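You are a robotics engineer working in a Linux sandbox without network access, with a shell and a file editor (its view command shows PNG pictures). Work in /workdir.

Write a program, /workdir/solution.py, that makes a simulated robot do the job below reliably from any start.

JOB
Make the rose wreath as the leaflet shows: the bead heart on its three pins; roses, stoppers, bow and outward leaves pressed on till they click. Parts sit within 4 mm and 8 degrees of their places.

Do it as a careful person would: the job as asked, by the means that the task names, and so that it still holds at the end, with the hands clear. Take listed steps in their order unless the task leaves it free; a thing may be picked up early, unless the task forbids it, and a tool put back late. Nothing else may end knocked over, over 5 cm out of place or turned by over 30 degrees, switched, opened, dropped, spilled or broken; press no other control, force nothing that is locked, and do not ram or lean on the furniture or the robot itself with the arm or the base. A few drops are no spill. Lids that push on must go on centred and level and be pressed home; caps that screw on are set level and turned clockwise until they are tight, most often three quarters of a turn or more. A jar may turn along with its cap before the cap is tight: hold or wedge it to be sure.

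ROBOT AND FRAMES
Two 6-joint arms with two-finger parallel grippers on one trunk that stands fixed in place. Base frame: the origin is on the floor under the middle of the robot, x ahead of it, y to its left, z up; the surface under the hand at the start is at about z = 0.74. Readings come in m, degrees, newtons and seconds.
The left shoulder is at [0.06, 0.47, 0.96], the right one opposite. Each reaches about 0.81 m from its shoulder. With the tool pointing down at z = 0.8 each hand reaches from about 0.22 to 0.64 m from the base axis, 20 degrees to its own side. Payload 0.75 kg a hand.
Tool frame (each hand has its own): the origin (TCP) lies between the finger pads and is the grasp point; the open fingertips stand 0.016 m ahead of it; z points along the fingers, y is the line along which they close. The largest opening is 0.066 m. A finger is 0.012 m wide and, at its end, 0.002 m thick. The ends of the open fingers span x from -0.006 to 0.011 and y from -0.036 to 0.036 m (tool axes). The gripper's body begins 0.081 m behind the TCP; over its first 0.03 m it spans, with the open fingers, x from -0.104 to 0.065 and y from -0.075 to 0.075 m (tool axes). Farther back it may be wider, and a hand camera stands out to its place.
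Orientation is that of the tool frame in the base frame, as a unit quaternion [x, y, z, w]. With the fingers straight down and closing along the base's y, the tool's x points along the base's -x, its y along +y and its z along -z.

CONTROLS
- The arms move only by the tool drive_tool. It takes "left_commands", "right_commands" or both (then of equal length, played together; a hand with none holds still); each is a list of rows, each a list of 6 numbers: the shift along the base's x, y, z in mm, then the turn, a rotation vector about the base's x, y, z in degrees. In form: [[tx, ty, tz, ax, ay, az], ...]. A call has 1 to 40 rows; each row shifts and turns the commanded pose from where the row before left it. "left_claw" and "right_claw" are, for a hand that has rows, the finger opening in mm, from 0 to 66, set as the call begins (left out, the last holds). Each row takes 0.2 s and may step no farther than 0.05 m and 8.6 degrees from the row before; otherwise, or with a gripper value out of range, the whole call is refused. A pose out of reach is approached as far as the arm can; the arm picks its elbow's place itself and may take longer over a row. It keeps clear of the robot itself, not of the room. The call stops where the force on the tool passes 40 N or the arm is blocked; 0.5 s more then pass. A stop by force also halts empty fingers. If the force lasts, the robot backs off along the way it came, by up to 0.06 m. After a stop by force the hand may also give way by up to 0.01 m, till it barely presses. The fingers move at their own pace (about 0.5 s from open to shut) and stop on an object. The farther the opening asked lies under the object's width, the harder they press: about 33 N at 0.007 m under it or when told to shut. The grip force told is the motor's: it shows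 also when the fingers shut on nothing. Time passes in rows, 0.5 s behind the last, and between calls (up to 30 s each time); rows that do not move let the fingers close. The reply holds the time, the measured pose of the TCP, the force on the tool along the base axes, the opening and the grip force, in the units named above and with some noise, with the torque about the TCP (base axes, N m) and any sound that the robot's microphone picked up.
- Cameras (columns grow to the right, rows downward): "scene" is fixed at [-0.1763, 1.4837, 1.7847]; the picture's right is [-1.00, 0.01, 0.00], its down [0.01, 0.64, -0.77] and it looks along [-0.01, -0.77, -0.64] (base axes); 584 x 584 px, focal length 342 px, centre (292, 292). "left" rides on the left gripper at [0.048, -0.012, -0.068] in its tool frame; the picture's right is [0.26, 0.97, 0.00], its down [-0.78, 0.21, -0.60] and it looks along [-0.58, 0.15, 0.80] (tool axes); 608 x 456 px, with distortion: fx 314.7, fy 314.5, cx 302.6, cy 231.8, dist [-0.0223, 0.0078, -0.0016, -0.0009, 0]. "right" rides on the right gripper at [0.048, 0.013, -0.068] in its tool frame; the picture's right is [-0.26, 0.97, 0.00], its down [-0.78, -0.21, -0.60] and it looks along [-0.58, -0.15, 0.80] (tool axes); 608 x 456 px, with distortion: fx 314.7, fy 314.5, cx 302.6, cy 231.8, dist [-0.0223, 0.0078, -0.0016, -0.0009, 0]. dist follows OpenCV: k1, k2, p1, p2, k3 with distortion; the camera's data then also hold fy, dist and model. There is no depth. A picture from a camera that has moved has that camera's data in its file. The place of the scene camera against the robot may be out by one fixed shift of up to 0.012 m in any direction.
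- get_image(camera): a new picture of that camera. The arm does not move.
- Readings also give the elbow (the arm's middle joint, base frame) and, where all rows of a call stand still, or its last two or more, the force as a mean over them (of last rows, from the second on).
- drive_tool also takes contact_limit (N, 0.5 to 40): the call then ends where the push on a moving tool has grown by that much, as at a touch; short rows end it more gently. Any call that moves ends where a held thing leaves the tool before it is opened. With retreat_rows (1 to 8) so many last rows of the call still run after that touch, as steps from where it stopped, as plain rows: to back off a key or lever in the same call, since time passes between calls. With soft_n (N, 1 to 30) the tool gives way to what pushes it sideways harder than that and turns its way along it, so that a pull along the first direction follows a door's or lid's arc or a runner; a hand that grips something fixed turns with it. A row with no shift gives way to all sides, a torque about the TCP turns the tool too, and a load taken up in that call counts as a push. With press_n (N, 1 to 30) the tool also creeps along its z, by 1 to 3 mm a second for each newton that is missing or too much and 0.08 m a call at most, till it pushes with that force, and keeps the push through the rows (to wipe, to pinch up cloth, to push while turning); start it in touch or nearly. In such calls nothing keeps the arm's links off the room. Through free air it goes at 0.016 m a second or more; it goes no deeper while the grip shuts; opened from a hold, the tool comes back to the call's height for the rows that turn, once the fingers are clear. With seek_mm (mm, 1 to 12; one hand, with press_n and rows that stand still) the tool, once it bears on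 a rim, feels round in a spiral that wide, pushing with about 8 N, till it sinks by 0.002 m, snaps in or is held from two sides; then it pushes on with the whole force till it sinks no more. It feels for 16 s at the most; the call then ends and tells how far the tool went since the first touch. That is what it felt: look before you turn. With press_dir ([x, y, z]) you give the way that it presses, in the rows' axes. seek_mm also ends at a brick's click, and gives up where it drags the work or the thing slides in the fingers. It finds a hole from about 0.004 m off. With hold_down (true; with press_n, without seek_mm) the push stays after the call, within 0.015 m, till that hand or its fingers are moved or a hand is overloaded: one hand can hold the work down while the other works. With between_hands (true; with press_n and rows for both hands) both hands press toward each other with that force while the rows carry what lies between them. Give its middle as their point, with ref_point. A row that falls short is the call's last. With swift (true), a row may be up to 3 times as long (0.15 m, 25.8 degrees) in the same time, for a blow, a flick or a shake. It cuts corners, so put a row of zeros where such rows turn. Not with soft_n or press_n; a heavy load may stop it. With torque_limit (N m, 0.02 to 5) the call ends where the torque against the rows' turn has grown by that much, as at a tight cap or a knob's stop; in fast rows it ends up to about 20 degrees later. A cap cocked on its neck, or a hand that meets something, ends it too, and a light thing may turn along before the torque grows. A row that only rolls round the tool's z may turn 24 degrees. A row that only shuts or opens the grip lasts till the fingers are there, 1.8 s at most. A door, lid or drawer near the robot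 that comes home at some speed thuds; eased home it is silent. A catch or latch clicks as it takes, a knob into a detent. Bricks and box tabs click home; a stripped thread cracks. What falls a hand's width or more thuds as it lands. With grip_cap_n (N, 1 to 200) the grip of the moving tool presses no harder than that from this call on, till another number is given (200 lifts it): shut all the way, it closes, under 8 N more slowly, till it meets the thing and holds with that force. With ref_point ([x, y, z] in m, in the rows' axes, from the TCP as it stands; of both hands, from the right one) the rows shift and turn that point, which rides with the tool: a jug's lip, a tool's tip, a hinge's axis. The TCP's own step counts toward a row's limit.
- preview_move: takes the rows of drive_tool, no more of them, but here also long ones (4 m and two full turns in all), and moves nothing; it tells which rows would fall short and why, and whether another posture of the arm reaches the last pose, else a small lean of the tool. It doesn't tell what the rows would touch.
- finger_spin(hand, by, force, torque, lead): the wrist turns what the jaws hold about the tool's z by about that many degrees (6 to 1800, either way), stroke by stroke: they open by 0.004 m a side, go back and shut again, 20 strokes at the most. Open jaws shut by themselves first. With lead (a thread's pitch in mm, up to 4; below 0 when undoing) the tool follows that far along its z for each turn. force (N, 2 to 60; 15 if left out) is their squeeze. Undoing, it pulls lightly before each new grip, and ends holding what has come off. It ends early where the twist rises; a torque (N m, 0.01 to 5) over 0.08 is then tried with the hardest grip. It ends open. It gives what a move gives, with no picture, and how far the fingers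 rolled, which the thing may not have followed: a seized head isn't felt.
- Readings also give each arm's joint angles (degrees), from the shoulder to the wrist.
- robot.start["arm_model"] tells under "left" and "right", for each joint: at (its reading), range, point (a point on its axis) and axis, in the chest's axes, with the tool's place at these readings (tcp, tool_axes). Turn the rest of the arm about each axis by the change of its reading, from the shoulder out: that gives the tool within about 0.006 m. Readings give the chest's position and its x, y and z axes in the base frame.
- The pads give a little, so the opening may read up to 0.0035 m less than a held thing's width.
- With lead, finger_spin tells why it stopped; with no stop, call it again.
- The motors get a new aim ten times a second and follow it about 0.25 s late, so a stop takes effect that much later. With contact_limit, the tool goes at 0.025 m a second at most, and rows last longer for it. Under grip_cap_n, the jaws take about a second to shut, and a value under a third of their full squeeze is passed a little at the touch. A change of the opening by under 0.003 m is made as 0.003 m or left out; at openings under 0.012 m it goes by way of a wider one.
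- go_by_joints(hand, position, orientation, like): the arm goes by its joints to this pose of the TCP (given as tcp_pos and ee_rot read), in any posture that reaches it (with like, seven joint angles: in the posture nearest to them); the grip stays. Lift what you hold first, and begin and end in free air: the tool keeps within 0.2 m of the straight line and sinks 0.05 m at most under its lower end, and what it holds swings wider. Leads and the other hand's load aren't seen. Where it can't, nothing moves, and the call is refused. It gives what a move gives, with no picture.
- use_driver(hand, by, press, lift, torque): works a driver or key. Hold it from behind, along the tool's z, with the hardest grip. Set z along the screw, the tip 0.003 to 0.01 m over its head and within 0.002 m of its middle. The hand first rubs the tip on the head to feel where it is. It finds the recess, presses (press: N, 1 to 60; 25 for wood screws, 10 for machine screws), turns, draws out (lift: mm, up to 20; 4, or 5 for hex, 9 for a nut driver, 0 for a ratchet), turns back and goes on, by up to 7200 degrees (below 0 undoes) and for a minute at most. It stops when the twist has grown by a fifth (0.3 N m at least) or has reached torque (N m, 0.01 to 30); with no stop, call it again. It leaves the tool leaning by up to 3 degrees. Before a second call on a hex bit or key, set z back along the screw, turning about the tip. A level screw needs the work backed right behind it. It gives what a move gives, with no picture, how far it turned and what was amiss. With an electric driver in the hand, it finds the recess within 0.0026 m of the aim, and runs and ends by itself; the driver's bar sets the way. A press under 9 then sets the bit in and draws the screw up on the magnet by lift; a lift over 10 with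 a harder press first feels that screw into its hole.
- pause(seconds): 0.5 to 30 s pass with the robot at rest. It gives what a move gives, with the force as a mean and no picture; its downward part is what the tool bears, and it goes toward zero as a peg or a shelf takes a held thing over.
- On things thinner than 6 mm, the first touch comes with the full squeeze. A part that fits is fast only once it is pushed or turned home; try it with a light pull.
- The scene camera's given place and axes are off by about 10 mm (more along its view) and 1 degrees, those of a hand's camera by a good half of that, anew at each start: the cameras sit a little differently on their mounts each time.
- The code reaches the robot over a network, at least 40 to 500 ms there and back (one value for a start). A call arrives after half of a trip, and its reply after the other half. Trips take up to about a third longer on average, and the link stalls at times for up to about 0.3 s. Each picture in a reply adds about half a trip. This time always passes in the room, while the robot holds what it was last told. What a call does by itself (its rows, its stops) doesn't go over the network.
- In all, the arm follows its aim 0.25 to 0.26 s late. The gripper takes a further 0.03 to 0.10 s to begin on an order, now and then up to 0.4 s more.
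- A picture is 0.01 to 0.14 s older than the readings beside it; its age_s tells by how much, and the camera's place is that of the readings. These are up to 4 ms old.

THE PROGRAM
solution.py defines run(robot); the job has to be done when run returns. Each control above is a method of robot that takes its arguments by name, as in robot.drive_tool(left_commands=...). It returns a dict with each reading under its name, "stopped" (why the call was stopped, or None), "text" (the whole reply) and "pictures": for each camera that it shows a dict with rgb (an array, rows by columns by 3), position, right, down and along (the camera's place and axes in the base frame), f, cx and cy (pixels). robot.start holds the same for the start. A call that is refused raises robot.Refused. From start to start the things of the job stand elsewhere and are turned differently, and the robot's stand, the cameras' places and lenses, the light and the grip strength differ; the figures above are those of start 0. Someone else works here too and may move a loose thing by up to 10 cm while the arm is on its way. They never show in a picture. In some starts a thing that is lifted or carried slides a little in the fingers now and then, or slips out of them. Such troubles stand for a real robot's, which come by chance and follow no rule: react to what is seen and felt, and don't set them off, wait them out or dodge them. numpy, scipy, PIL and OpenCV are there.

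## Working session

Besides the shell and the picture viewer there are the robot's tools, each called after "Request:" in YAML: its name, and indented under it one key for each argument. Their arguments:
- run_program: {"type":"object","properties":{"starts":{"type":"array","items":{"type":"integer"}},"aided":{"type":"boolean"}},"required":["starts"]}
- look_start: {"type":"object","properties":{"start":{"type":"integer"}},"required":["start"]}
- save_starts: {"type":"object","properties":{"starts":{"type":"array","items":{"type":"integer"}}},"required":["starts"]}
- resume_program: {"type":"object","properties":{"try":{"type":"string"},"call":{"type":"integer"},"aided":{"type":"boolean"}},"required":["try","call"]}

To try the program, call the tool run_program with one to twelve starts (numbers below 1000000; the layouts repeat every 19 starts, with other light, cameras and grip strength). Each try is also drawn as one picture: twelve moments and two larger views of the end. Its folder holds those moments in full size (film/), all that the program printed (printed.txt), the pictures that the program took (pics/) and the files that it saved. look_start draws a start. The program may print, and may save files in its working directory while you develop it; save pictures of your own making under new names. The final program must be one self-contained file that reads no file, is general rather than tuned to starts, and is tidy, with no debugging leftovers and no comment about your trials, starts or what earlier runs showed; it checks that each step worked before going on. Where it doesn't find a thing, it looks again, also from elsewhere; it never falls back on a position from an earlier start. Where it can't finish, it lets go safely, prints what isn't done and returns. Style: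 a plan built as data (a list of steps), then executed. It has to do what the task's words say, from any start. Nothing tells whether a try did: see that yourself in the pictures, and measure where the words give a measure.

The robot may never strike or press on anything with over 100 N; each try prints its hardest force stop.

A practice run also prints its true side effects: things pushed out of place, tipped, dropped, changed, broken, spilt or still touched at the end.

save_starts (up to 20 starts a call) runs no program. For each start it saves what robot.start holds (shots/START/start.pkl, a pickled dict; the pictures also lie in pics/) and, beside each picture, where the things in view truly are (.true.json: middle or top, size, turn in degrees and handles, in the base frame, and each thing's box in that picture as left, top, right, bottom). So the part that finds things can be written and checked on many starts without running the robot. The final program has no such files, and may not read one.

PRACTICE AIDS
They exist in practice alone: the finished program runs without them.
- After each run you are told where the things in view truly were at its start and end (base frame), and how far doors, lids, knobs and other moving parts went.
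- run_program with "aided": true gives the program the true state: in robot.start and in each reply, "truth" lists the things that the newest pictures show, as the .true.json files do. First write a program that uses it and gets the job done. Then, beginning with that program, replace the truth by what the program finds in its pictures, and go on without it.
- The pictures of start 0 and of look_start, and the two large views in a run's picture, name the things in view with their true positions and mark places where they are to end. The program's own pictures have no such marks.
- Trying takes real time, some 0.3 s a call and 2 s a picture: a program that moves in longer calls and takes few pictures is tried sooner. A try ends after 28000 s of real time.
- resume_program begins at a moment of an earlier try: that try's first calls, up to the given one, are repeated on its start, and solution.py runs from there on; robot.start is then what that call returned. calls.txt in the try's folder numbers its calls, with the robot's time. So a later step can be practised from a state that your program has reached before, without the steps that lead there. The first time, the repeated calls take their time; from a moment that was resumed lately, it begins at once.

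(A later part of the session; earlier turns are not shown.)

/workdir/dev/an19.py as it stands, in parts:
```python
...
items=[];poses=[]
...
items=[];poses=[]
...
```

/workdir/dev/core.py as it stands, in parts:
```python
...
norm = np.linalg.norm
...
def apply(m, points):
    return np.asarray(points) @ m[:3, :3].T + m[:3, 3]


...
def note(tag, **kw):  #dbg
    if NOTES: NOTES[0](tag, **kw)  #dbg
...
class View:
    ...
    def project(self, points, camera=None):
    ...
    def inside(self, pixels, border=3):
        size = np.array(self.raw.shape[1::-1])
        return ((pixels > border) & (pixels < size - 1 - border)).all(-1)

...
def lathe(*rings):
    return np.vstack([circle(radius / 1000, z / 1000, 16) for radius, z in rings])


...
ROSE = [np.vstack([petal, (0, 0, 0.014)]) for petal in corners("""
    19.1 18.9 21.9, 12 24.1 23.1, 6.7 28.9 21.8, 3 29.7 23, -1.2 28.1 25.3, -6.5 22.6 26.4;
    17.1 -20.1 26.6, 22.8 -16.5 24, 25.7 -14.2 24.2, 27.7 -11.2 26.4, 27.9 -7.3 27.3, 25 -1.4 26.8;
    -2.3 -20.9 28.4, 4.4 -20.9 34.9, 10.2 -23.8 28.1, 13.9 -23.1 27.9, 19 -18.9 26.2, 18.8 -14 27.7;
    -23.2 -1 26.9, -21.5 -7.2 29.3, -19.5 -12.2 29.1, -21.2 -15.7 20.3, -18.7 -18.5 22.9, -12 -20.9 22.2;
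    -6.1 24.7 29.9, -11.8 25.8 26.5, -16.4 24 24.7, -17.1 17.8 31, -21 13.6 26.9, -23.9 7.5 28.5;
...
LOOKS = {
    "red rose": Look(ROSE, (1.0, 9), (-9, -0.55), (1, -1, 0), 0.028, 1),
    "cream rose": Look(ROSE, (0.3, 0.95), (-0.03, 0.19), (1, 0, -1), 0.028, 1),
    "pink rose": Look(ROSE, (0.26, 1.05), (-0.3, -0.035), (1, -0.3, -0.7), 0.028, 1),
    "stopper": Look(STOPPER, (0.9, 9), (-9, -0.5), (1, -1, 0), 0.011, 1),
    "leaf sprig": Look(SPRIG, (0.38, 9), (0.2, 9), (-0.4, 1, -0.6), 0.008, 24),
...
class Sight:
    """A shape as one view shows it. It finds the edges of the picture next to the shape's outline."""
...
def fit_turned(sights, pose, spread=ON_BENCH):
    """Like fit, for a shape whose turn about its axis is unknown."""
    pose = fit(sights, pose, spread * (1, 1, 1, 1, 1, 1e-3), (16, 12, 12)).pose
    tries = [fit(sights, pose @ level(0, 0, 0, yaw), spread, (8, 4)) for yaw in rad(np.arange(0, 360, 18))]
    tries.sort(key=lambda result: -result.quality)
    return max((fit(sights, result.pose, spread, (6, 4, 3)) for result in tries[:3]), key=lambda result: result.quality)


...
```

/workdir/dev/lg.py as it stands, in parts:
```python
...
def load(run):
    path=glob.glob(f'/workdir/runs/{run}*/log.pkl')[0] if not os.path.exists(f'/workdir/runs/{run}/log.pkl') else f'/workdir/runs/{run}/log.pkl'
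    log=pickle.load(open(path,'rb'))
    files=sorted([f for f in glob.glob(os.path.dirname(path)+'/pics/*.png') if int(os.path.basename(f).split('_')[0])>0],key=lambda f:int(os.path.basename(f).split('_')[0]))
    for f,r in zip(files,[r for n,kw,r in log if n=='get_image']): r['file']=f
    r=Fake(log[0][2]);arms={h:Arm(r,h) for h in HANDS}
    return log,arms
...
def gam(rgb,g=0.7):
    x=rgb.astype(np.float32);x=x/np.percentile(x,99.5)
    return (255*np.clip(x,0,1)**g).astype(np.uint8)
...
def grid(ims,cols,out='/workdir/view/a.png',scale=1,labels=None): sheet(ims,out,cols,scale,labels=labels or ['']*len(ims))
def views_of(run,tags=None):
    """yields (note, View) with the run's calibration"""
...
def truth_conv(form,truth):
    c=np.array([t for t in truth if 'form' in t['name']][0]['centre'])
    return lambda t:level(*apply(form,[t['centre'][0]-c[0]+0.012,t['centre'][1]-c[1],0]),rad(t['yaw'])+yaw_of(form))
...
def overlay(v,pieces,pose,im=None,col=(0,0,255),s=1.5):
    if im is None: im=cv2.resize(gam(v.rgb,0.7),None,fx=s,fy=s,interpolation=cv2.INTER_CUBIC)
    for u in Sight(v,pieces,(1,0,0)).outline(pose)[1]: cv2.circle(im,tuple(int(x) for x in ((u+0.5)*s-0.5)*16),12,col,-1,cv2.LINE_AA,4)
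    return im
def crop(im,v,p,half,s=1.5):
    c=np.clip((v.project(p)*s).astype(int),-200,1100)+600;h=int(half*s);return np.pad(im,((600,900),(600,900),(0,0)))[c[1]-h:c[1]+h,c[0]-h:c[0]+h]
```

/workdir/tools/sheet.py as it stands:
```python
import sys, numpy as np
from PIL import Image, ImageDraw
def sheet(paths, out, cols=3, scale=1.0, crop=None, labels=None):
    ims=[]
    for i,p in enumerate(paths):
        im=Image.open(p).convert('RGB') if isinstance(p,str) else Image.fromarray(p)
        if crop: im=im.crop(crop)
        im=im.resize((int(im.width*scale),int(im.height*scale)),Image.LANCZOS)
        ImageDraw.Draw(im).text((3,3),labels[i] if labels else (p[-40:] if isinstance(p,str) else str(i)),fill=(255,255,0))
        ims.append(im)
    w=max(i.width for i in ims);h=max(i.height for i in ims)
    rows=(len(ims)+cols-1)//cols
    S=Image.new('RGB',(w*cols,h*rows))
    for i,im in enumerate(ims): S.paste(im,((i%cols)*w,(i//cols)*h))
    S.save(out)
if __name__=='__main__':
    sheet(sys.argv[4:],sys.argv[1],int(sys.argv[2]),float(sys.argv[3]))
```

View /workdir/view/a.png

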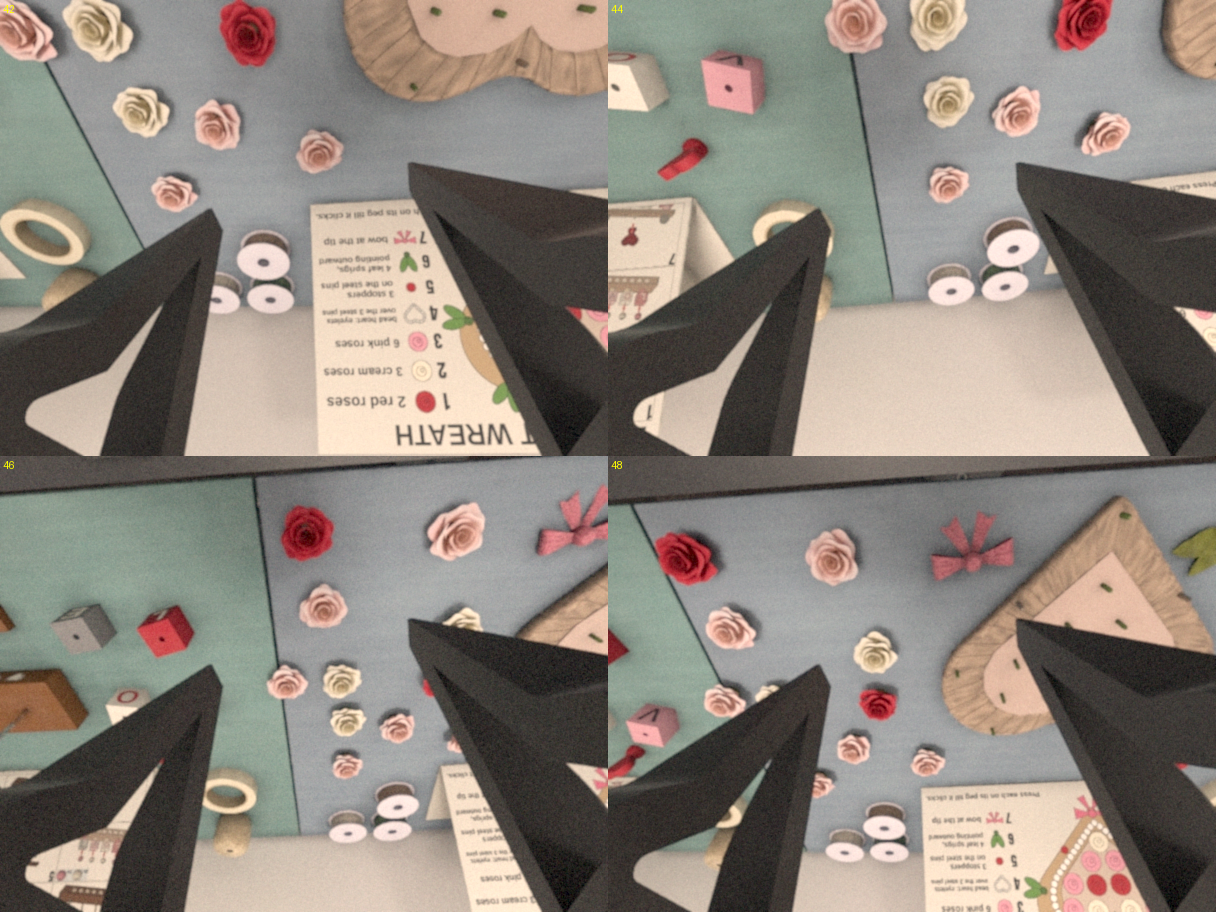

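```bash
cd /workdir/dev; cat > an22.py <<'E'
from lg import *
V,arms,form=views_of('010_start3')
ims=[];lab=[]
for v in V:
    t=v.note.get('tag');k=v.note.get('kind')
    if (k=='bow' and v.n<165) or (k=='stopper' and v.n<362 and t!='hover') or (k=='leaf sprig' and t=='shut'):
        im=cv2.resize(gam(v.rgb,0.7),None,fx=1,fy=1)
        pose=v.note.get('pose') if 'pose' in v.note else v.tool@v.note['grip'] if 'grip' in v.note else form@v.note['slot']
        im=overlay(v,LOOKS[k].pieces,pose,s=1.0)
        ims.append(im[:400,60:560]);lab.append(f'{v.n} {t} {k} w={v.opening*1e3:.1f}')
print(lab)
grid(ims[:9],3,labels=lab[:9])
log,_=load('010_start2')
for n,kw,r in log:
    if n=='drive_tool' and 609<r['n']<618: print(r['n'],r['left_joint angles'],r['left_tcp_pos'],r['stopped'],r.get('left_ft_force'),[k for k in r if k not in log[1][2]])
E
python3 an22.py
```

```text
['75 shut leaf sprig w=10.8', '101 shut leaf sprig w=10.8', '120 shut leaf sprig w=10.8', '155 hover bow w=34.0', '161 shut bow w=11.2', '347 shut stopper w=16.6', '349 carried stopper w=16.6', '360 left stopper w=22.6']
610 [12.8, -20.2, 0.0, 125.2, -0.9, 74.4, 1.5] [0.2991, 0.4187, 0.9851] None [0.2, 0.0, -0.5] []
611 [75.6, 56.2, 0.0, 45.7, -1.7, 62.8, 1.6] [0.221, -0.1378, 0.8225] None [-1.2, 7.1, 1.6] ['left hand out of reach, approached as far as the arm can', "left joints allow a turn about the tool's z of"]
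613 [75.6, 57.1, 0.0, 44.7, -1.6, 62.0, 1.7] [0.2227, -0.1421, 0.8197] None [-1.4, 7.3, 1.5] ['left hand out of reach, approached as far as the arm can', "left joints allow a turn about the tool's z of"]
614 [75.5, 57.1, 0.0, 44.7, -1.6, 62.0, 1.6] [0.2227, -0.1422, 0.8196] None [-1.2, 7.3, 1.6] ['left hand out of reach, approached as far as the arm can', "left joints allow a turn about the tool's z of"]
615 [75.5, 57.1, 0.0, 44.7, -1.6, 62.0, 1.6] [0.2228, -0.1424, 0.8196] None [-2.0, 5.3, 0.8] ['left hand out of reach, approached as far as the arm can', "left joints allow a turn about the tool's z of"]
616 [75.5, 57.2, 0.0, 44.6, -1.5, 62.0, 1.6] [0.2228, -0.1425, 0.8195] None [-1.5, 7.6, 1.5] ['left hand out of reach, approached as far as the arm can', "left joints allow a turn about the tool's z of"]
617 [75.5, 57.3, 0.0, 44.6, -1.7, 61.8, 1.7] [0.2234, -0.1426, 0.818] None [-2.0, 7.5, -0.1] ["left joints allow a turn about the tool's z of"]
```

View /workdir/view/a.png

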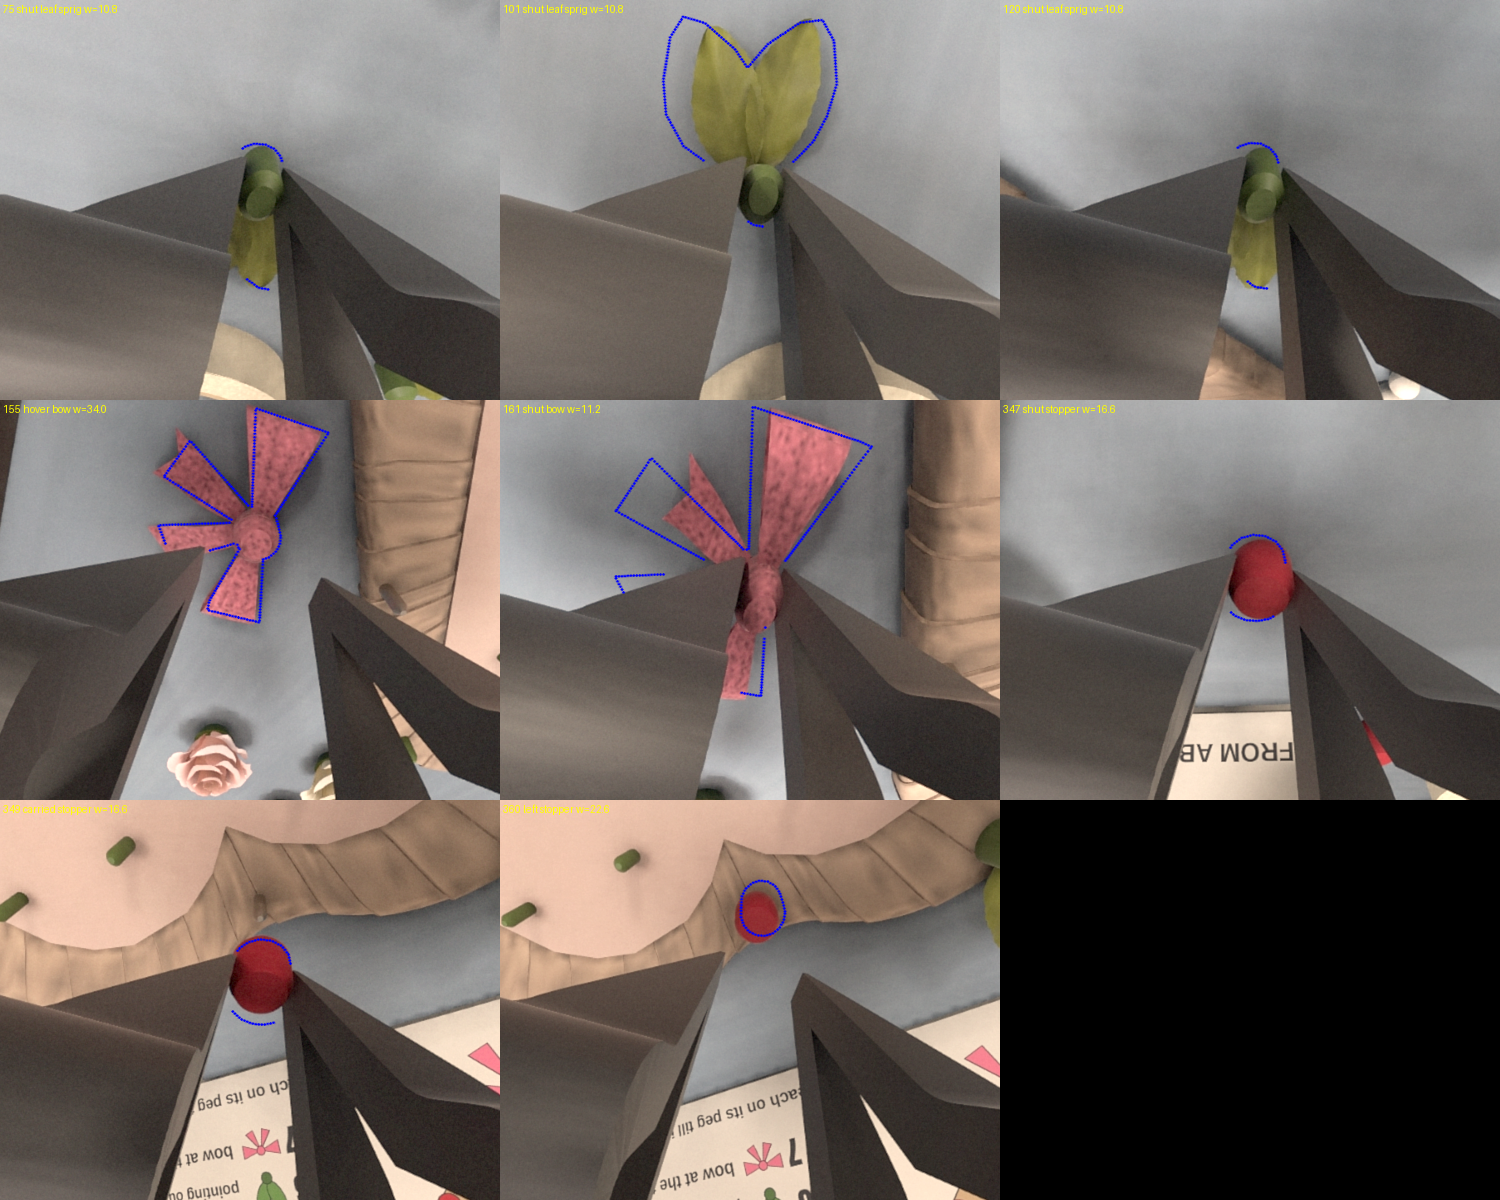

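```bash
cd /workdir/dev; cat > an23.py <<'E'
from lg import *
log,arms=load('010_start2')
for n,kw,r in log:
    if n=='drive_tool' and r['n'] in(611,613,617): print({k:v for k,v in r.items() if k not in log[1][2] or 'elbow' in k or 'tcp' in k})
print(log[1][2].keys())
import collections
c=collections.Counter()
for run in('010_start2','010_start3'):
  log,arms=load(run)
  for n,kw,r in log:
    if n=='drive_tool':
        for k in r:
            if k not in log[1][2]: c[k]+=1
print(c)
print(log[0][2]['arm_model']['left'])
E
python3 an23.py
```

```text
{'left_tcp_pos': [0.221, -0.1378, 0.8225], 'left_elbow': [0.13, 0.1961, 1.077], 'left hand out of reach, approached as far as the arm can': "row 19 (row 19: the arm would meet the robot's body; short by 0.008 m and 0.0 degrees)", 'right_tcp_pos': [0.2918, -0.4238, 0.9859], 'right_elbow': [0.0209, -0.4791, 1.2631], "left joints allow a turn about the tool's z of": [170.0, -170.0]}
{'left_tcp_pos': [0.2227, -0.1421, 0.8197], 'left_elbow': [0.1308, 0.195, 1.073], 'left hand out of reach, approached as far as the arm can': "row 2 (row 2: the arm would meet the robot's body; short by 0.011 m and 0.0 degrees)", 'right_tcp_pos': [0.2918, -0.4238, 0.9858], 'right_elbow': [0.0209, -0.4791, 1.2631], "left joints allow a turn about the tool's z of": [170.0, -170.0]}
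{'left_tcp_pos': [0.2234, -0.1426, 0.818], 'left_elbow': [0.131, 0.194, 1.0719], 'right_tcp_pos': [0.2915, -0.424, 0.9858], 'right_elbow': [0.0209, -0.4791, 1.2631], "left joints allow a turn about the tool's z of": [170.0, -170.0]}
dict_keys(['stopped', 'clock', 'left_tcp_pos', 'left_ee_rot', 'left_ft_force', 'left_mean force', 'left_wrist_torque', 'left_grip_width', 'left_grasp_force', 'left_joint angles', 'left_elbow', 'right_tcp_pos', 'right_ee_rot', 'right_ft_force', 'right_mean force', 'right_wrist_torque', 'right_grip_width', 'right_grasp_force', 'right_joint angles', 'right_elbow', "right joints allow a turn about the tool's z of", 'chest position', 'chest axes', 'pictures', 'n'])
Counter({"left joints allow a turn about the tool's z of": 401, 'left hand out of reach, approached as far as the arm can': 25, 'heard': 11})
{'at': [59.91, 11.92, 0.0, 73.8, 0.06, 95.46, 59.6], 'range': [[-175.0, 175.0], [-104.0, 70.0], [0.0, 0.0], [2.0, 178.0], [-175.0, 175.0], [-105.0, 126.0], [-175.0, 175.0]], 'point': [[0.06, 0.47, -0.048], [0.06, 0.47, 0.0], [0.06, 0.47, 0.0], [0.1203, 0.366, 0.2812], [0.2203, 0.1934, 0.2961], [0.2703, 0.1071, 0.3036], [0.2691, 0.1089, 0.1989]], 'axis': [[0.0, 0.0, -1.0], [0.8653, 0.5013, 0.0], [0.0, 0.0, 0.0], [0.8653, 0.5013, 0.0], [-0.4999, 0.8629, -0.0746], [0.8653, 0.5012, -0.001], [0.0112, -0.0173, 0.9998]], 'slides': [False, False, False, False, False, False, False], 'tcp': [0.2681, 0.1105, 0.1039], 'tool_axes': [[-0.9999, 0.0048, 0.0105], [0.0049, 0.9998, 0.0173], [-0.0104, 0.0173, -0.9998]]}
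```

View /workdir/runs/010_start2/film/11_1682s.png

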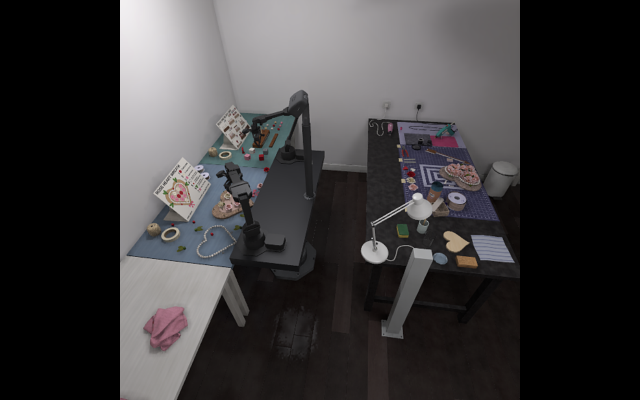

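```bash
cd /workdir/dev; cat learn.py; echo ----; cat an18.py; echo ----; cat gen.py; echo; cat simplan.py
```

```text
from lg import *
from scipy.sparse import coo_matrix
from scipy.sparse.linalg import lsqr
def contour(view,pieces,pose,spacing=3,hide=None):
    """returns vertex index pairs, weights, pixels, normals"""
    A,B,T,N,U=[],[],[],[],[];mask=np.zeros(view.rgb.shape[:2],np.uint8);off=0
    for piece in pieces:
        px=view.project(apply(pose,piece));a=cv2.convexHull(px.astype(np.float32),returnPoints=False)[:,0];b=np.roll(a,-1)
        cv2.fillConvexPoly(mask,np.round(np.clip(px[a],-3000,3000)*16).astype(np.int32),1,8,4)
        e=px[b]-px[a];L=norm(e,axis=1);c=np.cumsum(L);s=np.arange(spacing/2,c[-1],spacing);i=np.searchsorted(c,s);t=1-(c[i]-s)/L[i]
        A.append(a[i]+off);B.append(b[i]+off);T.append(t);N.append(e[i][:,::-1]*[1,-1]/L[i,None]);off+=len(piece)
    A,B,T,N=map(np.concatenate,(A,B,T,N));V=np.vstack(pieces)
    U=view.project(apply(pose,V[A]*(1-T[:,None])+V[B]*T[:,None]))
    ok=view.inside(U,8)&(sample(mask,U+2.2*N)==0)
    if hide is not None: ok&=(sample(hide,U+3*N)==0)&(sample(hide,U-3*N)==0)
    return A[ok],B[ok],T[ok],U[ok],N[ok]
def edges(feat,U,N,R,least):
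    s=np.arange(-R-2,R+2.01,0.5);prof=sample(feat,U[:,None]+s[:,None]*N[:,None])
    g=prof[:,:-4]-prof[:,4:];s=s[2:-2]
    k=(g*np.exp(-0.5*(s/R)**2)).argmax(1);top=g[np.arange(len(g)),k]
    w=np.clip(g-0.5*top[:,None],0,None)*(abs(s-s[k][:,None])<=2.5)
    return (w*s).sum(1)/(w.sum(1)+1e-9),(top>least)&(abs(s[k])<R)
def dproj(view,X,N):
    u=view.project(X);return np.stack([((view.project(X+d)-u)*N).sum(1) for d in np.eye(3)*1e-5],1)/1e-5
def learn(items,pieces,poses,Rs,basis=None,damp=1/0.001,posedof=True,least=4,verbose=True):
    """items: (view,feat,hide,pose index). basis: matrix (3V x P) mapping params to vertex moves"""
    sizes=np.cumsum([len(p) for p in pieces])[:-1];V=np.vstack(pieces).astype(float);nv=V.size;poses=list(poses)
    for R in Rs:
        rows,cols,vals,res=[],[],[],[];n=0;pieces=np.split(V,sizes)
        for view,feat,hide,k in items:
            M=poses[k];A,B,T,U,N=contour(view,pieces,M,3,hide)
            if len(U)<5: continue
            d,ok=edges(feat,U,N,R,least);A,B,T,U,N,d=[x[ok] for x in(A,B,T,U,N,d)]
            X=V[A]*(1-T[:,None])+V[B]*T[:,None];G=dproj(view,apply(M,X),N)@M[:3,:3];w=1/np.sqrt(1+(d/(0.25*R+0.3))**2);r=n+np.arange(len(d));n+=len(d)
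            for j in range(3):
                rows+=[r,r];cols+=[3*A+j,3*B+j];vals+=[w*G[:,j]*(1-T),w*G[:,j]*T]
            if posedof:
                rows+=[r]*3;cols+=[np.full(len(r),nv+3*k+j) for j in range(3)];vals+=[w*G[:,0],w*G[:,1],w*(G[:,1]*X[:,0]-G[:,0]*X[:,1])/0.02]
            res.append(np.c_[w*d,d])
        res=np.vstack(res);J=coo_matrix((np.concatenate(vals),(np.concatenate(rows),np.concatenate(cols))),(n,nv+3*len(poses))).tocsr()
        H=(J.T@J).toarray();g=J.T@res[:,0]
        Bm=np.eye(nv) if basis is None else basis(V)
        from scipy.linalg import block_diag
        Bf=block_diag(Bm,np.eye(3*len(poses)));x=Bf@np.linalg.solve(Bf.T@H@Bf+np.diag(np.r_[np.full(Bm.shape[1],damp*8),np.full(3*len(poses),300.)]**2),Bf.T@g)
        V=V+x[:nv].reshape(-1,3)
        for k in range(len(poses)):
            p=x[nv+3*k:nv+3*k+3];poses[k]=poses[k]@level(p[0],p[1],0,p[2]/0.02)
        if verbose: print(R,n,np.median(abs(res[:,1])).round(3),np.percentile(abs(res[:,1]),90).round(2))
    return np.split(V,sizes),poses
def show(view,pieces,pose,half=110,s=2,hide=None):
    im=cv2.resize(gam(view.rgb,0.7),None,fx=s,fy=s,interpolation=cv2.INTER_CUBIC)
    for u in contour(view,pieces,pose,2,hide)[3]: cv2.circle(im,tuple(int(x) for x in ((u+0.5)*s-0.5)*16),10,(0,0,255),-1,cv2.LINE_AA,4)
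    c=(view.project(apply(pose,np.vstack(pieces).mean(0)))*s).astype(int);im=np.pad(im,((1000,1000),(1000,1000),(0,0)));c=np.clip(c,-300,1400)+1000;h=int(half*s)
    return im[c[1]-h:c[1]+h,c[0]-h:c[0]+h]
FING=np.array([[x,y,z] for z,xs,ys in [(16.8,(-3,8),(0,2.8)),(-50,(-25,22),(5,27)),(-60,(-25,22),(5,27))] for x in xs for y in ys])/1000
def finger_mask(v,grow=4):
    m=np.zeros(v.rgb.shape[:2],np.uint8)
    for sg in(-1,1): cv2.fillConvexPoly(m,np.clip(hull(v.project(apply(v.tool,(FING+[0,v.opening/2,0])*[1,sg,1]))),-3000,3000).astype(np.int32),1)
    return cv2.dilate(m,disc(2*grow+1))
def warmth(v): return blur(v.rgb[...,0]-v.rgb[...,2],0.7)
def gather(runs,name,feat=warmth):
    items=[];poses=[];keys={}
    for run in runs:
        for v in closeups(run,name):
            k=(run,*v.t['centre'])
            if k not in keys: keys[k]=len(poses);poses.append(v.part)
            items.append((v,feat(v),finger_mask(v),keys[k]))
    return items,poses
----
from learn import *
def feat(v): return blur(v.rgb[...,0]*1.0-0.6*v.rgb[...,2],0.7)
items=[];poses=[]
for run in ['009_start3','009_start6']:
    V=closeups(run,'bead');keys={}
    for v in V:
        k=tuple(v.t['centre'])
        if k not in keys: keys[k]=len(poses);poses.append(v.part@level(0,0,0,np.pi/2)@level(-0.015,0,0,0))
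        items.append((v,feat(v),finger_mask(v),keys[k]))
H=np.array([[-109,0],[-100,12],[-89,22.5],[-78,33],[-67,43.5],[-56,55],[-44.5,65],[-33.5,75],[-22.5,86.5],[-11.5,97],[0,107],[11,118],[23,126.5],[37.5,131],[52.5,133.5],[68.5,132],[82.5,127.5],[95.5,120],[107,110],[116,97.5],[122.5,83.5],[126,69],[125.5,53.5],[123,39],[116,25.5],[106.5,13.5],[98,0]])/1e3+[0.004,0]
i=np.arange(80)+0.5;z=1-2*i/80;S=np.c_[np.sqrt(1-z*z)*np.cos(i*2.39996),np.sqrt(1-z*z)*np.sin(i*2.39996),z]
idx=[(k,1) for k in range(27)]+[(k,-1) for k in range(1,26)]
pieces=[S*0.0075+[H[k,0],s*H[k,1],0.0075] for k,s in idx]
B=np.zeros((52,80,3,56))
for j,(k,s) in enumerate(idx):
    B[j,:,0,2*k]=1;B[j,:,1,2*k+1]=s*(0<k<26);B[j,:,:,54]=S;B[j,:,2,55]=1
B=B.reshape(-1,56)
import learn as Lm
def learn2(items,pieces,poses,Rs,B):
    sizes=np.cumsum([len(p) for p in pieces])[:-1];V=np.vstack(pieces);Bv=B.reshape(len(V),3,-1);poses=list(poses)
    for R in Rs:
        J=[];r=[];pieces=np.split(V,sizes);D=[]
        for view,f,h,k in items:
            M=poses[k];A,Bb,T,U,N=contour(view,pieces,M,3,h)
            if len(U)<5: continue
            d,ok=edges(f,U,N,R,4);A,Bb,T,U,N,d=[x[ok] for x in(A,Bb,T,U,N,d)]
            X=V[A]*(1-T[:,None])+V[Bb]*T[:,None];G=dproj(view,apply(M,X),N)@M[:3,:3];w=1/np.sqrt(1+(d/(0.25*R+0.3))**2)
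            Jp=np.zeros((len(d),3*len(poses)));Jp[:,3*k:3*k+3]=np.c_[G[:,0],G[:,1],(G[:,1]*X[:,0]-G[:,0]*X[:,1])/0.1]
            Js=np.einsum('nj,njp->np',G*(1-T[:,None]),Bv[A])+np.einsum('nj,njp->np',G*T[:,None],Bv[Bb])
            J.append(np.c_[Js,Jp]*w[:,None]);r.append(d*w);D.append(d)
        J=np.vstack(J);r=np.concatenate(r);D=np.concatenate(D);n=B.shape[1]
        x=np.linalg.solve(J.T@J+np.diag(np.r_[np.full(n,2000.),np.full(3*len(poses),POSED)]**2),J.T@r)
        V=V+Bv@x[:n];poses=[p@level(*x[n+3*k:n+3*k+2],0,x[n+3*k+2]/0.1) for k,p in enumerate(poses)]
    print(len(D),np.median(abs(D)),np.percentile(abs(D),90))
    return np.split(V,sizes),poses
POSED=200.
if __name__=='__main__':
    pieces,poses=learn2(items,pieces,poses,[6,4,3,3,2,2,2],B)
    C=np.array([p.mean(0) for p in pieces]);print((C[:27,:2]*1e3).round(1).tolist(),C[0,2],norm(pieces[0]-C[0],axis=1).mean())
    pickle.dump((pieces,poses),open('beads1.pkl','wb'))
    ims=[]
    for pin in PINS:
        for v,f,h,k in items:
            u=v.project(apply(poses[k],[*pin,0.003]))
            if v.inside(u,30) and not h[int(u[1]),int(u[0])] and norm(v.camera[:3,3]-apply(poses[k],[*pin,0]))<0.2:
                im=gam(ortho(v,poses[k]@level(*pin,0,0),0.003,0.02,200));cv2.circle(im,(100,100),20,(0,255,0));cv2.circle(im,(100,100),40,(0,255,0));ims.append(im)
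    grid(ims[:14],7)
----
from lg import *
import textwrap
def txt(pieces,d=1):
    out=[]
    for p in pieces:
        out.append(', '.join(' '.join(f'{c:.{d}f}'.rstrip('0').rstrip('.') if '.' in f'{c:.{d}f}' else f'{c:.0f}' for c in q) for q in np.asarray(p)*1e3))
    return '\n'.join(textwrap.fill(o+';',116,initial_indent='    ',subsequent_indent='    ') for o in out)
if __name__=='__main__':
    pieces,_=pickle.load(open('rose1.pkl','rb'));print(txt([p[:-1]-[-0.00033,-0.00094,0] for p in pieces]))
    pieces,_=pickle.load(open('leaf1.pkl','rb'));print(txt([p@rot_z(rad(1.2)).T for p in pieces[1:]]))
    pieces,_=pickle.load(open('beads1.pkl','rb'));print(txt([np.array([p.mean(0)[:2] for p in pieces[:27]])+[0.0,0]-[0.0006,0]]))
    pieces=pickle.load(open('form1.pkl','rb'));print(txt([pieces[0][:17,:2]]))

from lg import *
import time
for run in sys.argv[1:]:
    if os.path.exists(f'/tmp/w{run}.pkl'): b=pickle.load(open(f'/tmp/w{run}.pkl','rb'));b.parts=[Part(p.kind,p.pose) for p in b.parts]
    else:
        V,arms,form=views_of(run,('survey',));b=Worker(Fake(load(run)[0][0][2]));b.form=form
        for kind,count in STOCK.items():
            for part in b.candidates(V,kind,BENCH,0.68):
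                if sum(o.kind==kind for o in b.parts)<count and b.is_new(part): b.parts.append(part)
        b.map_clutter(V);pickle.dump(b,open(f'/tmp/w{run}.pkl','wb'))
    for n,step in enumerate(PLAN):
        for k in range(3):
            try: m=b.choose(step)
            except Trouble as t: print(t,end=' | ');break
            if n>=11 or m.spot is not None: print(f"{step.kind[:4]}{(step.slot[:2,3]*1e3).round()}{m.arm.side[0]} c{m.cost:.1f} l{np.degrees(np.arccos(-m.tool[2,2])):.0f}",'' if m.spot is None else f"via{(m.spot[:2,3]*1e3).round()}",end=' | ')
            if n==11: print(apply(inv(m.part.pose)@m.tool,PINCH)*1e3,np.degrees(yaw_of(m.tool@np.diag([-1,1,-1,1]))))
            if m.spot is None: m.part.slot=step.slot;break
            m.part.pose=m.spot
    print('\n')
```

```bash
cd /workdir/dev; cat > an24.py <<'E'
from lg import *
V,arms,form=views_of('010_start2',('hover','shut','carried'))
ims=[];lab=[]
for v in V:
    t=v.note.get('tag');k=v.note.get('kind')
    if v.n in(343,347,349,520,524,526,421,425,427):
        pose=v.note.get('pose') if 'pose' in v.note else v.tool@v.note['grip']
        if t!='carried': pose=fit_turned([Sight(v,ROSE,LOOKS[k].mix)],pose).pose
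        im=overlay(v,LOOKS[k].pieces,pose,s=1.5)
        ims.append(crop(im,v,apply(pose,(0,0,0.02)),150));lab.append(f'{v.n} {t} {k} w={v.opening*1e3:.1f}')
grid(ims[:9],3,labels=lab[:9])
E
python3 an24.py
```

```text
(no output)
```

View /workdir/view/a.png

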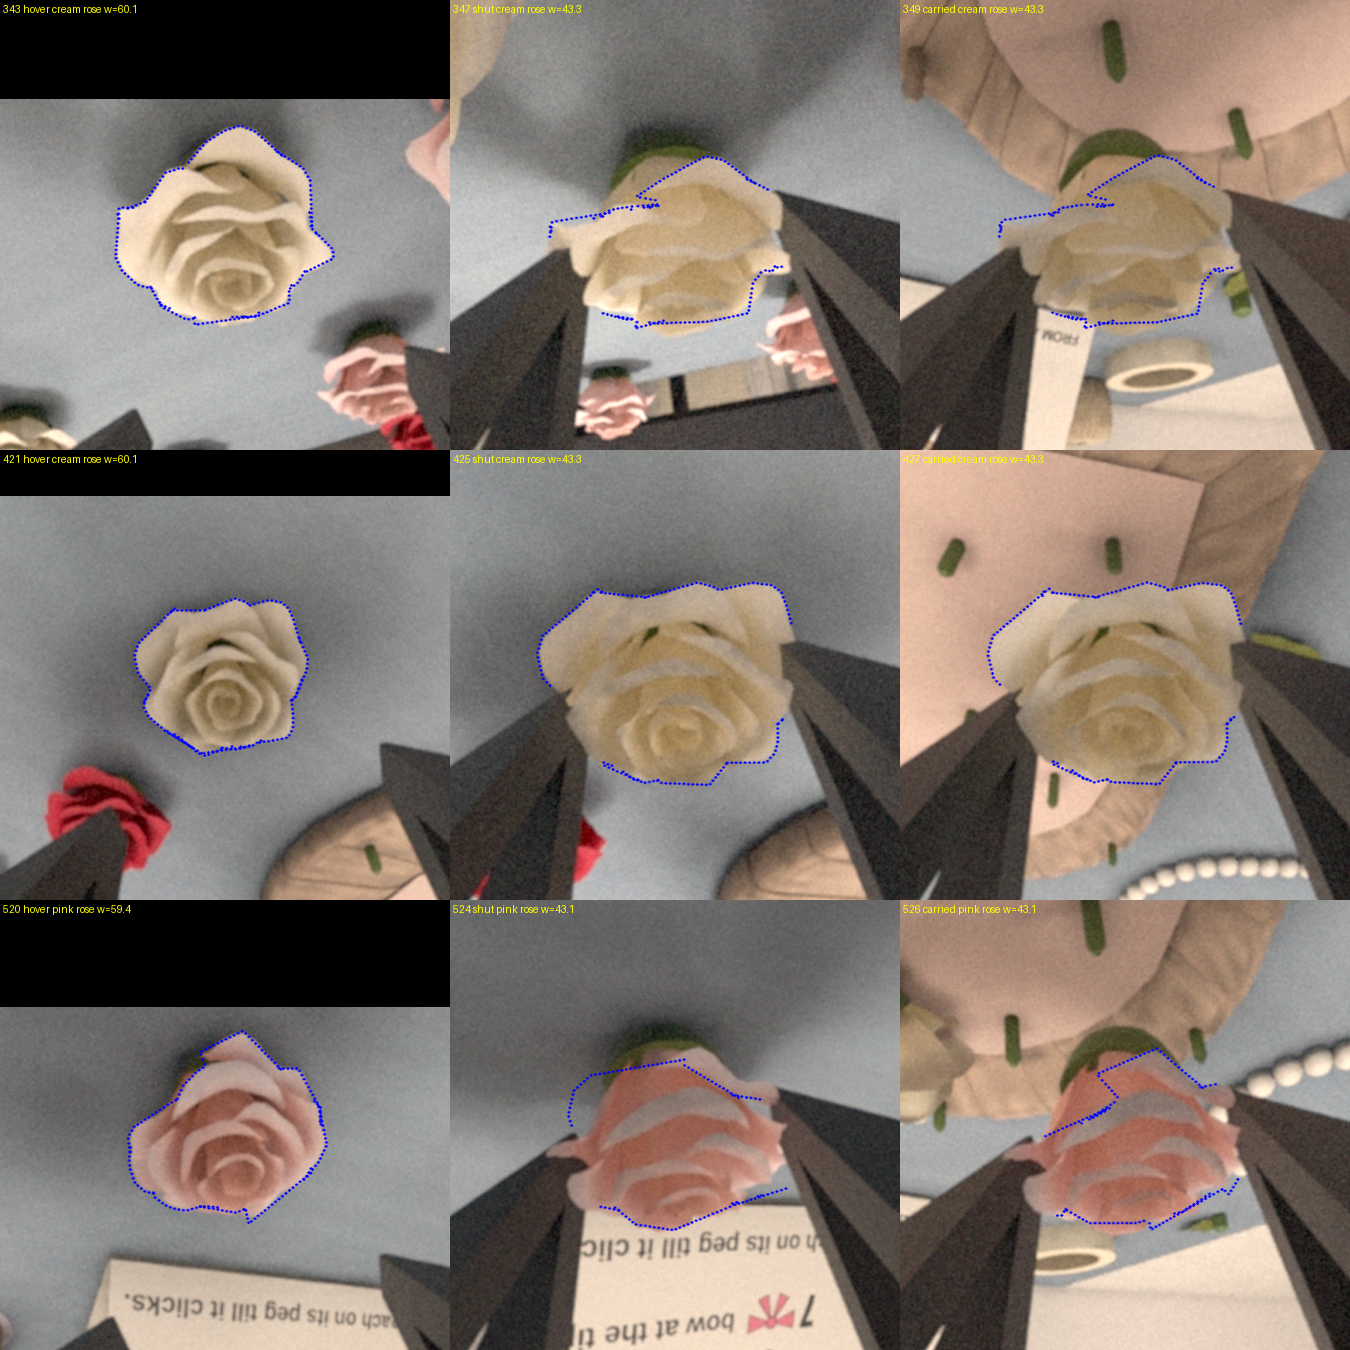

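```bash
cd /workdir/dev; cat an16.py; cat an19.py | head -40; cat > an25.py <<'E'
from lg import *
V,arms,form=views_of('010_start3',('hover','left'))
seen={}
for v in V:
    for t in v.truth or []:
        k=t['name']
        if k not in seen: seen[k]=t;print({a:b for a,b in t.items() if a not in('box',)})
for t in V[-1].truth:print(t['name'],t['centre'])
for run in ['009_start0','009_start3','009_start6']:
    import collections
    V,_,_=views_of(run,('close',));print(run,collections.Counter(v.note['name'] for v in V))
E
python3 an25.py
```

```text
from learn import *
from scipy.linalg import block_diag
def feat(v): return blur(v.rgb[...,1]-v.rgb[...,2],0.7)
items,poses=gather(['009_start3','009_start6'],'leaf',feat)
T=level(0,-0.020,0,np.pi/2)   # model: x along the leaves, origin under the hub
truth=[p@T for p in poses]
hub=np.vstack([circle(0.008,0,16),circle(0.008,0.015,16),circle(0.005,0.019,16)])
def blade(ang):
    s=np.array([0,.12,.3,.5,.72,.88,1,.88,.72,.5,.3,.12]);w=np.array([0,.65,.95,1,.75,.4,0,-.4,-.75,-1,-.95,-.65])
    p=np.c_[0.006+s*0.043,w*0.012,np.full(12,0.006)]
    return p@rot_z(ang).T
pieces=[hub,blade(rad(22)),blade(rad(-22))]
def basis(V):
    B=np.zeros((48,3,5));u=circle(1,0,16)
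    B[:16,:,0]=u;B[16:32,:,0]=u;B[16:32,2,1]=1;B[32:,:,2]=u;B[32:,2,3]=1;B[:16,:,4]=u
    return block_diag(B.reshape(-1,5)[:,:4],np.eye(72))
pieces,poses=learn(items,pieces,truth,[14,14,12,10,8,8,6,6,4,4,3,3,3,3,2,2,2,2,2,2,2,2],basis,damp=1/0.002)
print(pieces[0][[0,16,32]]*1e3);print((pieces[1]*1e3).round(1));print((pieces[2]*1e3).round(1))
for p,t in zip(poses,truth): d=inv(t)@p;print((p-t)[:3,3]*1e3,np.degrees(yaw_of(d)))
pickle.dump((pieces,poses),open('leaf1.pkl','wb'))
grid([show(v,pieces,poses[k],100,1.6,h) for v,f,h,k in items[:12]],4)
from learn import *
import an18
from an18 import learn2
items=[];poses=[]
for run in ['009_start3','009_start6','008_start2','007_start2']:
    V,arms,form=views_of(run)
    for v in V[:20]: items.append((v,warmth(v),finger_mask(v),len(poses)))
    poses.append(form)
O=np.array([(-139,0),(-134,11),(-90,54),(-45,97),(0,140),(20,155),(42,165),(66,169),(92,165),(117,153),(138,134),(153,110),(161,84),(162,58),(157,34),(146,10),(138,0)])/1e3
n=len(O);nrm=np.gradient(O,axis=0)[:,::-1]*[-1,1];nrm/=norm(nrm,axis=1)[:,None];nrm[0]=[-1,0]
def half(s): return np.vstack([np.c_[(O-d*nrm)*[1,s],np.full(n,z)] for d,z in[(0,0.008),(0.003,0.017)]])
pieces=[half(1),half(-1)]
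B=np.zeros((2,2,n,3,2*n+3))
for a,s in enumerate((1,-1)):
    for l in range(2):
        for k in range(n):
            B[a,l,k,0,2*k]=1;B[a,l,k,1,2*k+1]=s*(0<k<n-1);B[a,l,k,2,2*n+l]=1;B[a,l,k,:2,2*n+2]=l*nrm[k]*[1,s]
an18.POSED=1e7
pieces,poses=learn2(items,pieces,poses,[12,10,8,6,4,3,3,3,3,3,3],B.reshape(-1,2*n+3))
print((pieces[0][:n]*1e3).round(1).tolist(),(pieces[0][n:]-pieces[0][:n])[[0,7]]*1e3)
pickle.dump(pieces,open('form1.pkl','wb'))
ims=[show(v,pieces,poses[k],230,1,h) for v,f,h,k in items[1:20:7]]
# bow
items=[];poses=[]
def feat(v): return blur(v.rgb[...,0]-v.rgb[...,1],0.7)
for run in ['006_start2','006_start5','006_start15']:
    V,arms,form=views_of(run,('survey',));v=V[3];w,g=tints(blur(v.rgb,1))
    m=(g<-0.3)&(w>0.5)&(w<0.85);k,lab,st,c=cv2.connectedComponentsWithStats(m.astype(np.uint8));i=1+st[1:,4].argmax()
    p=v.on_plane(c[i],TABLE+0.006)[0];print(p)
    ims.append(gam(ortho(v,level(p[0],p[1],TABLE,0),0.006,0.06,460)))
grid(ims,3)
{'name': 'pegged heart form', 'centre': [0.392, 0.07, 0.762], 'size': [0.339, 0.302, 0.044], 'yaw': -90.0, 'tilt': 0, 'foot_top_z': [0.74, 0.784]}
{'name': 'leaf sprig', 'centre': [0.352, 0.399, 0.75], 'size': [0.047, 0.055, 0.019], 'yaw': -108.0, 'tilt': 0, 'foot_top_z': [0.74, 0.759]}
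{'name': 'eyelet bead heart', 'centre': [0.37, 0.408, 0.747], 'size': [0.276, 0.246, 0.015], 'yaw': -90.0, 'tilt': 0, 'foot_top_z': [0.74, 0.755]}
{'name': 'cream silk rose', 'centre': [0.429, -0.146, 0.76], 'size': [0.045, 0.045, 0.04], 'yaw': -80.0, 'tilt': 0, 'foot_top_z': [0.74, 0.78]}
{'name': 'pink silk rose', 'centre': [0.597, -0.284, 0.76], 'size': [0.045, 0.045, 0.04], 'yaw': 150.0, 'tilt': 0, 'foot_top_z': [0.74, 0.78]}
{'name': 'red silk rose', 'centre': [0.288, -0.315, 0.76], 'size': [0.045, 0.045, 0.04], 'yaw': 160.0, 'tilt': 0, 'foot_top_z': [0.74, 0.78]}
pegged heart form [0.389, 0.071, 0.762]
leaf sprig [0.352, 0.399, 0.75]
leaf sprig [0.414, 0.24, 0.774]
leaf sprig [0.539, -0.033, 0.774]
leaf sprig [0.537, 0.179, 0.774]
eyelet bead heart [0.37, 0.408, 0.747]
cream silk rose [0.429, -0.146, 0.76]
cream silk rose [0.25, -0.233, 0.76]
cream silk rose [0.529, -0.189, 0.76]
pink silk rose [0.597, -0.284, 0.76]
pink silk rose [0.633, -0.183, 0.76]
red silk rose [0.288, -0.315, 0.76]
red silk rose [0.372, -0.38, 0.76]
pink silk rose [0.339, -0.167, 0.76]
pink silk rose [0.258, -0.145, 0.76]
pink silk rose [0.44, -0.228, 0.76]
009_start0 Counter()
009_start3 Counter({'leaf sprig': 15, 'pink silk rose': 8, 'red silk rose': 8, 'eyelet bead heart_part': 6, 'cream silk rose': 4, 'eyelet bead heart': 3})
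009_start6 Counter({'leaf sprig': 15, 'cream silk rose': 8, 'pink silk rose': 8, 'eyelet bead heart_part': 6, 'red silk rose': 4, 'eyelet bead heart': 3})
```

```bash
cd /workdir/dev; cat > an26.py <<'E'
from lg import *
ims=[];lab=[]
CAL=[lathe((17,0),(17,8))]
for run in['010_start2','010_start3']:
  V,arms,form=views_of(run,('hover','shut','carried'))
  conv=truth_conv(form,views_of(run,('survey',))[0][0].truth)
  for v in V:
    for t in v.truth or []:
        if 'rose' in t['name'] and t['centre'][2]<0.765:
            M=conv(t);d=apply(M,(0,0,0.02))-v.camera[:3,3];el=np.degrees(np.arcsin(-d[2]/norm(d)));u=v.project(apply(M,(0,0,0.02)))
            if el<32 and norm(d)<0.22 and v.inside(u,45) and not v.fingers[int(u[1]),int(u[0])]:
                s=norm(d)/0.045
                im=cv2.resize(gam(v.rgb,0.55),None,fx=s,fy=s,interpolation=cv2.INTER_CUBIC);c=(u*s).astype(int)+200
                ims.append(np.pad(im,((200,200),(200,200),(0,0)))[c[1]-200:c[1]+200,c[0]-200:c[0]+200][::-1,::-1].copy());lab.append(f'{v.n} el{el:.0f} d{norm(d):.2f}')
print(len(ims))
grid(ims[:12],4,labels=lab[:12],scale=0.75)
E
python3 an26.py
```

```text
4
```

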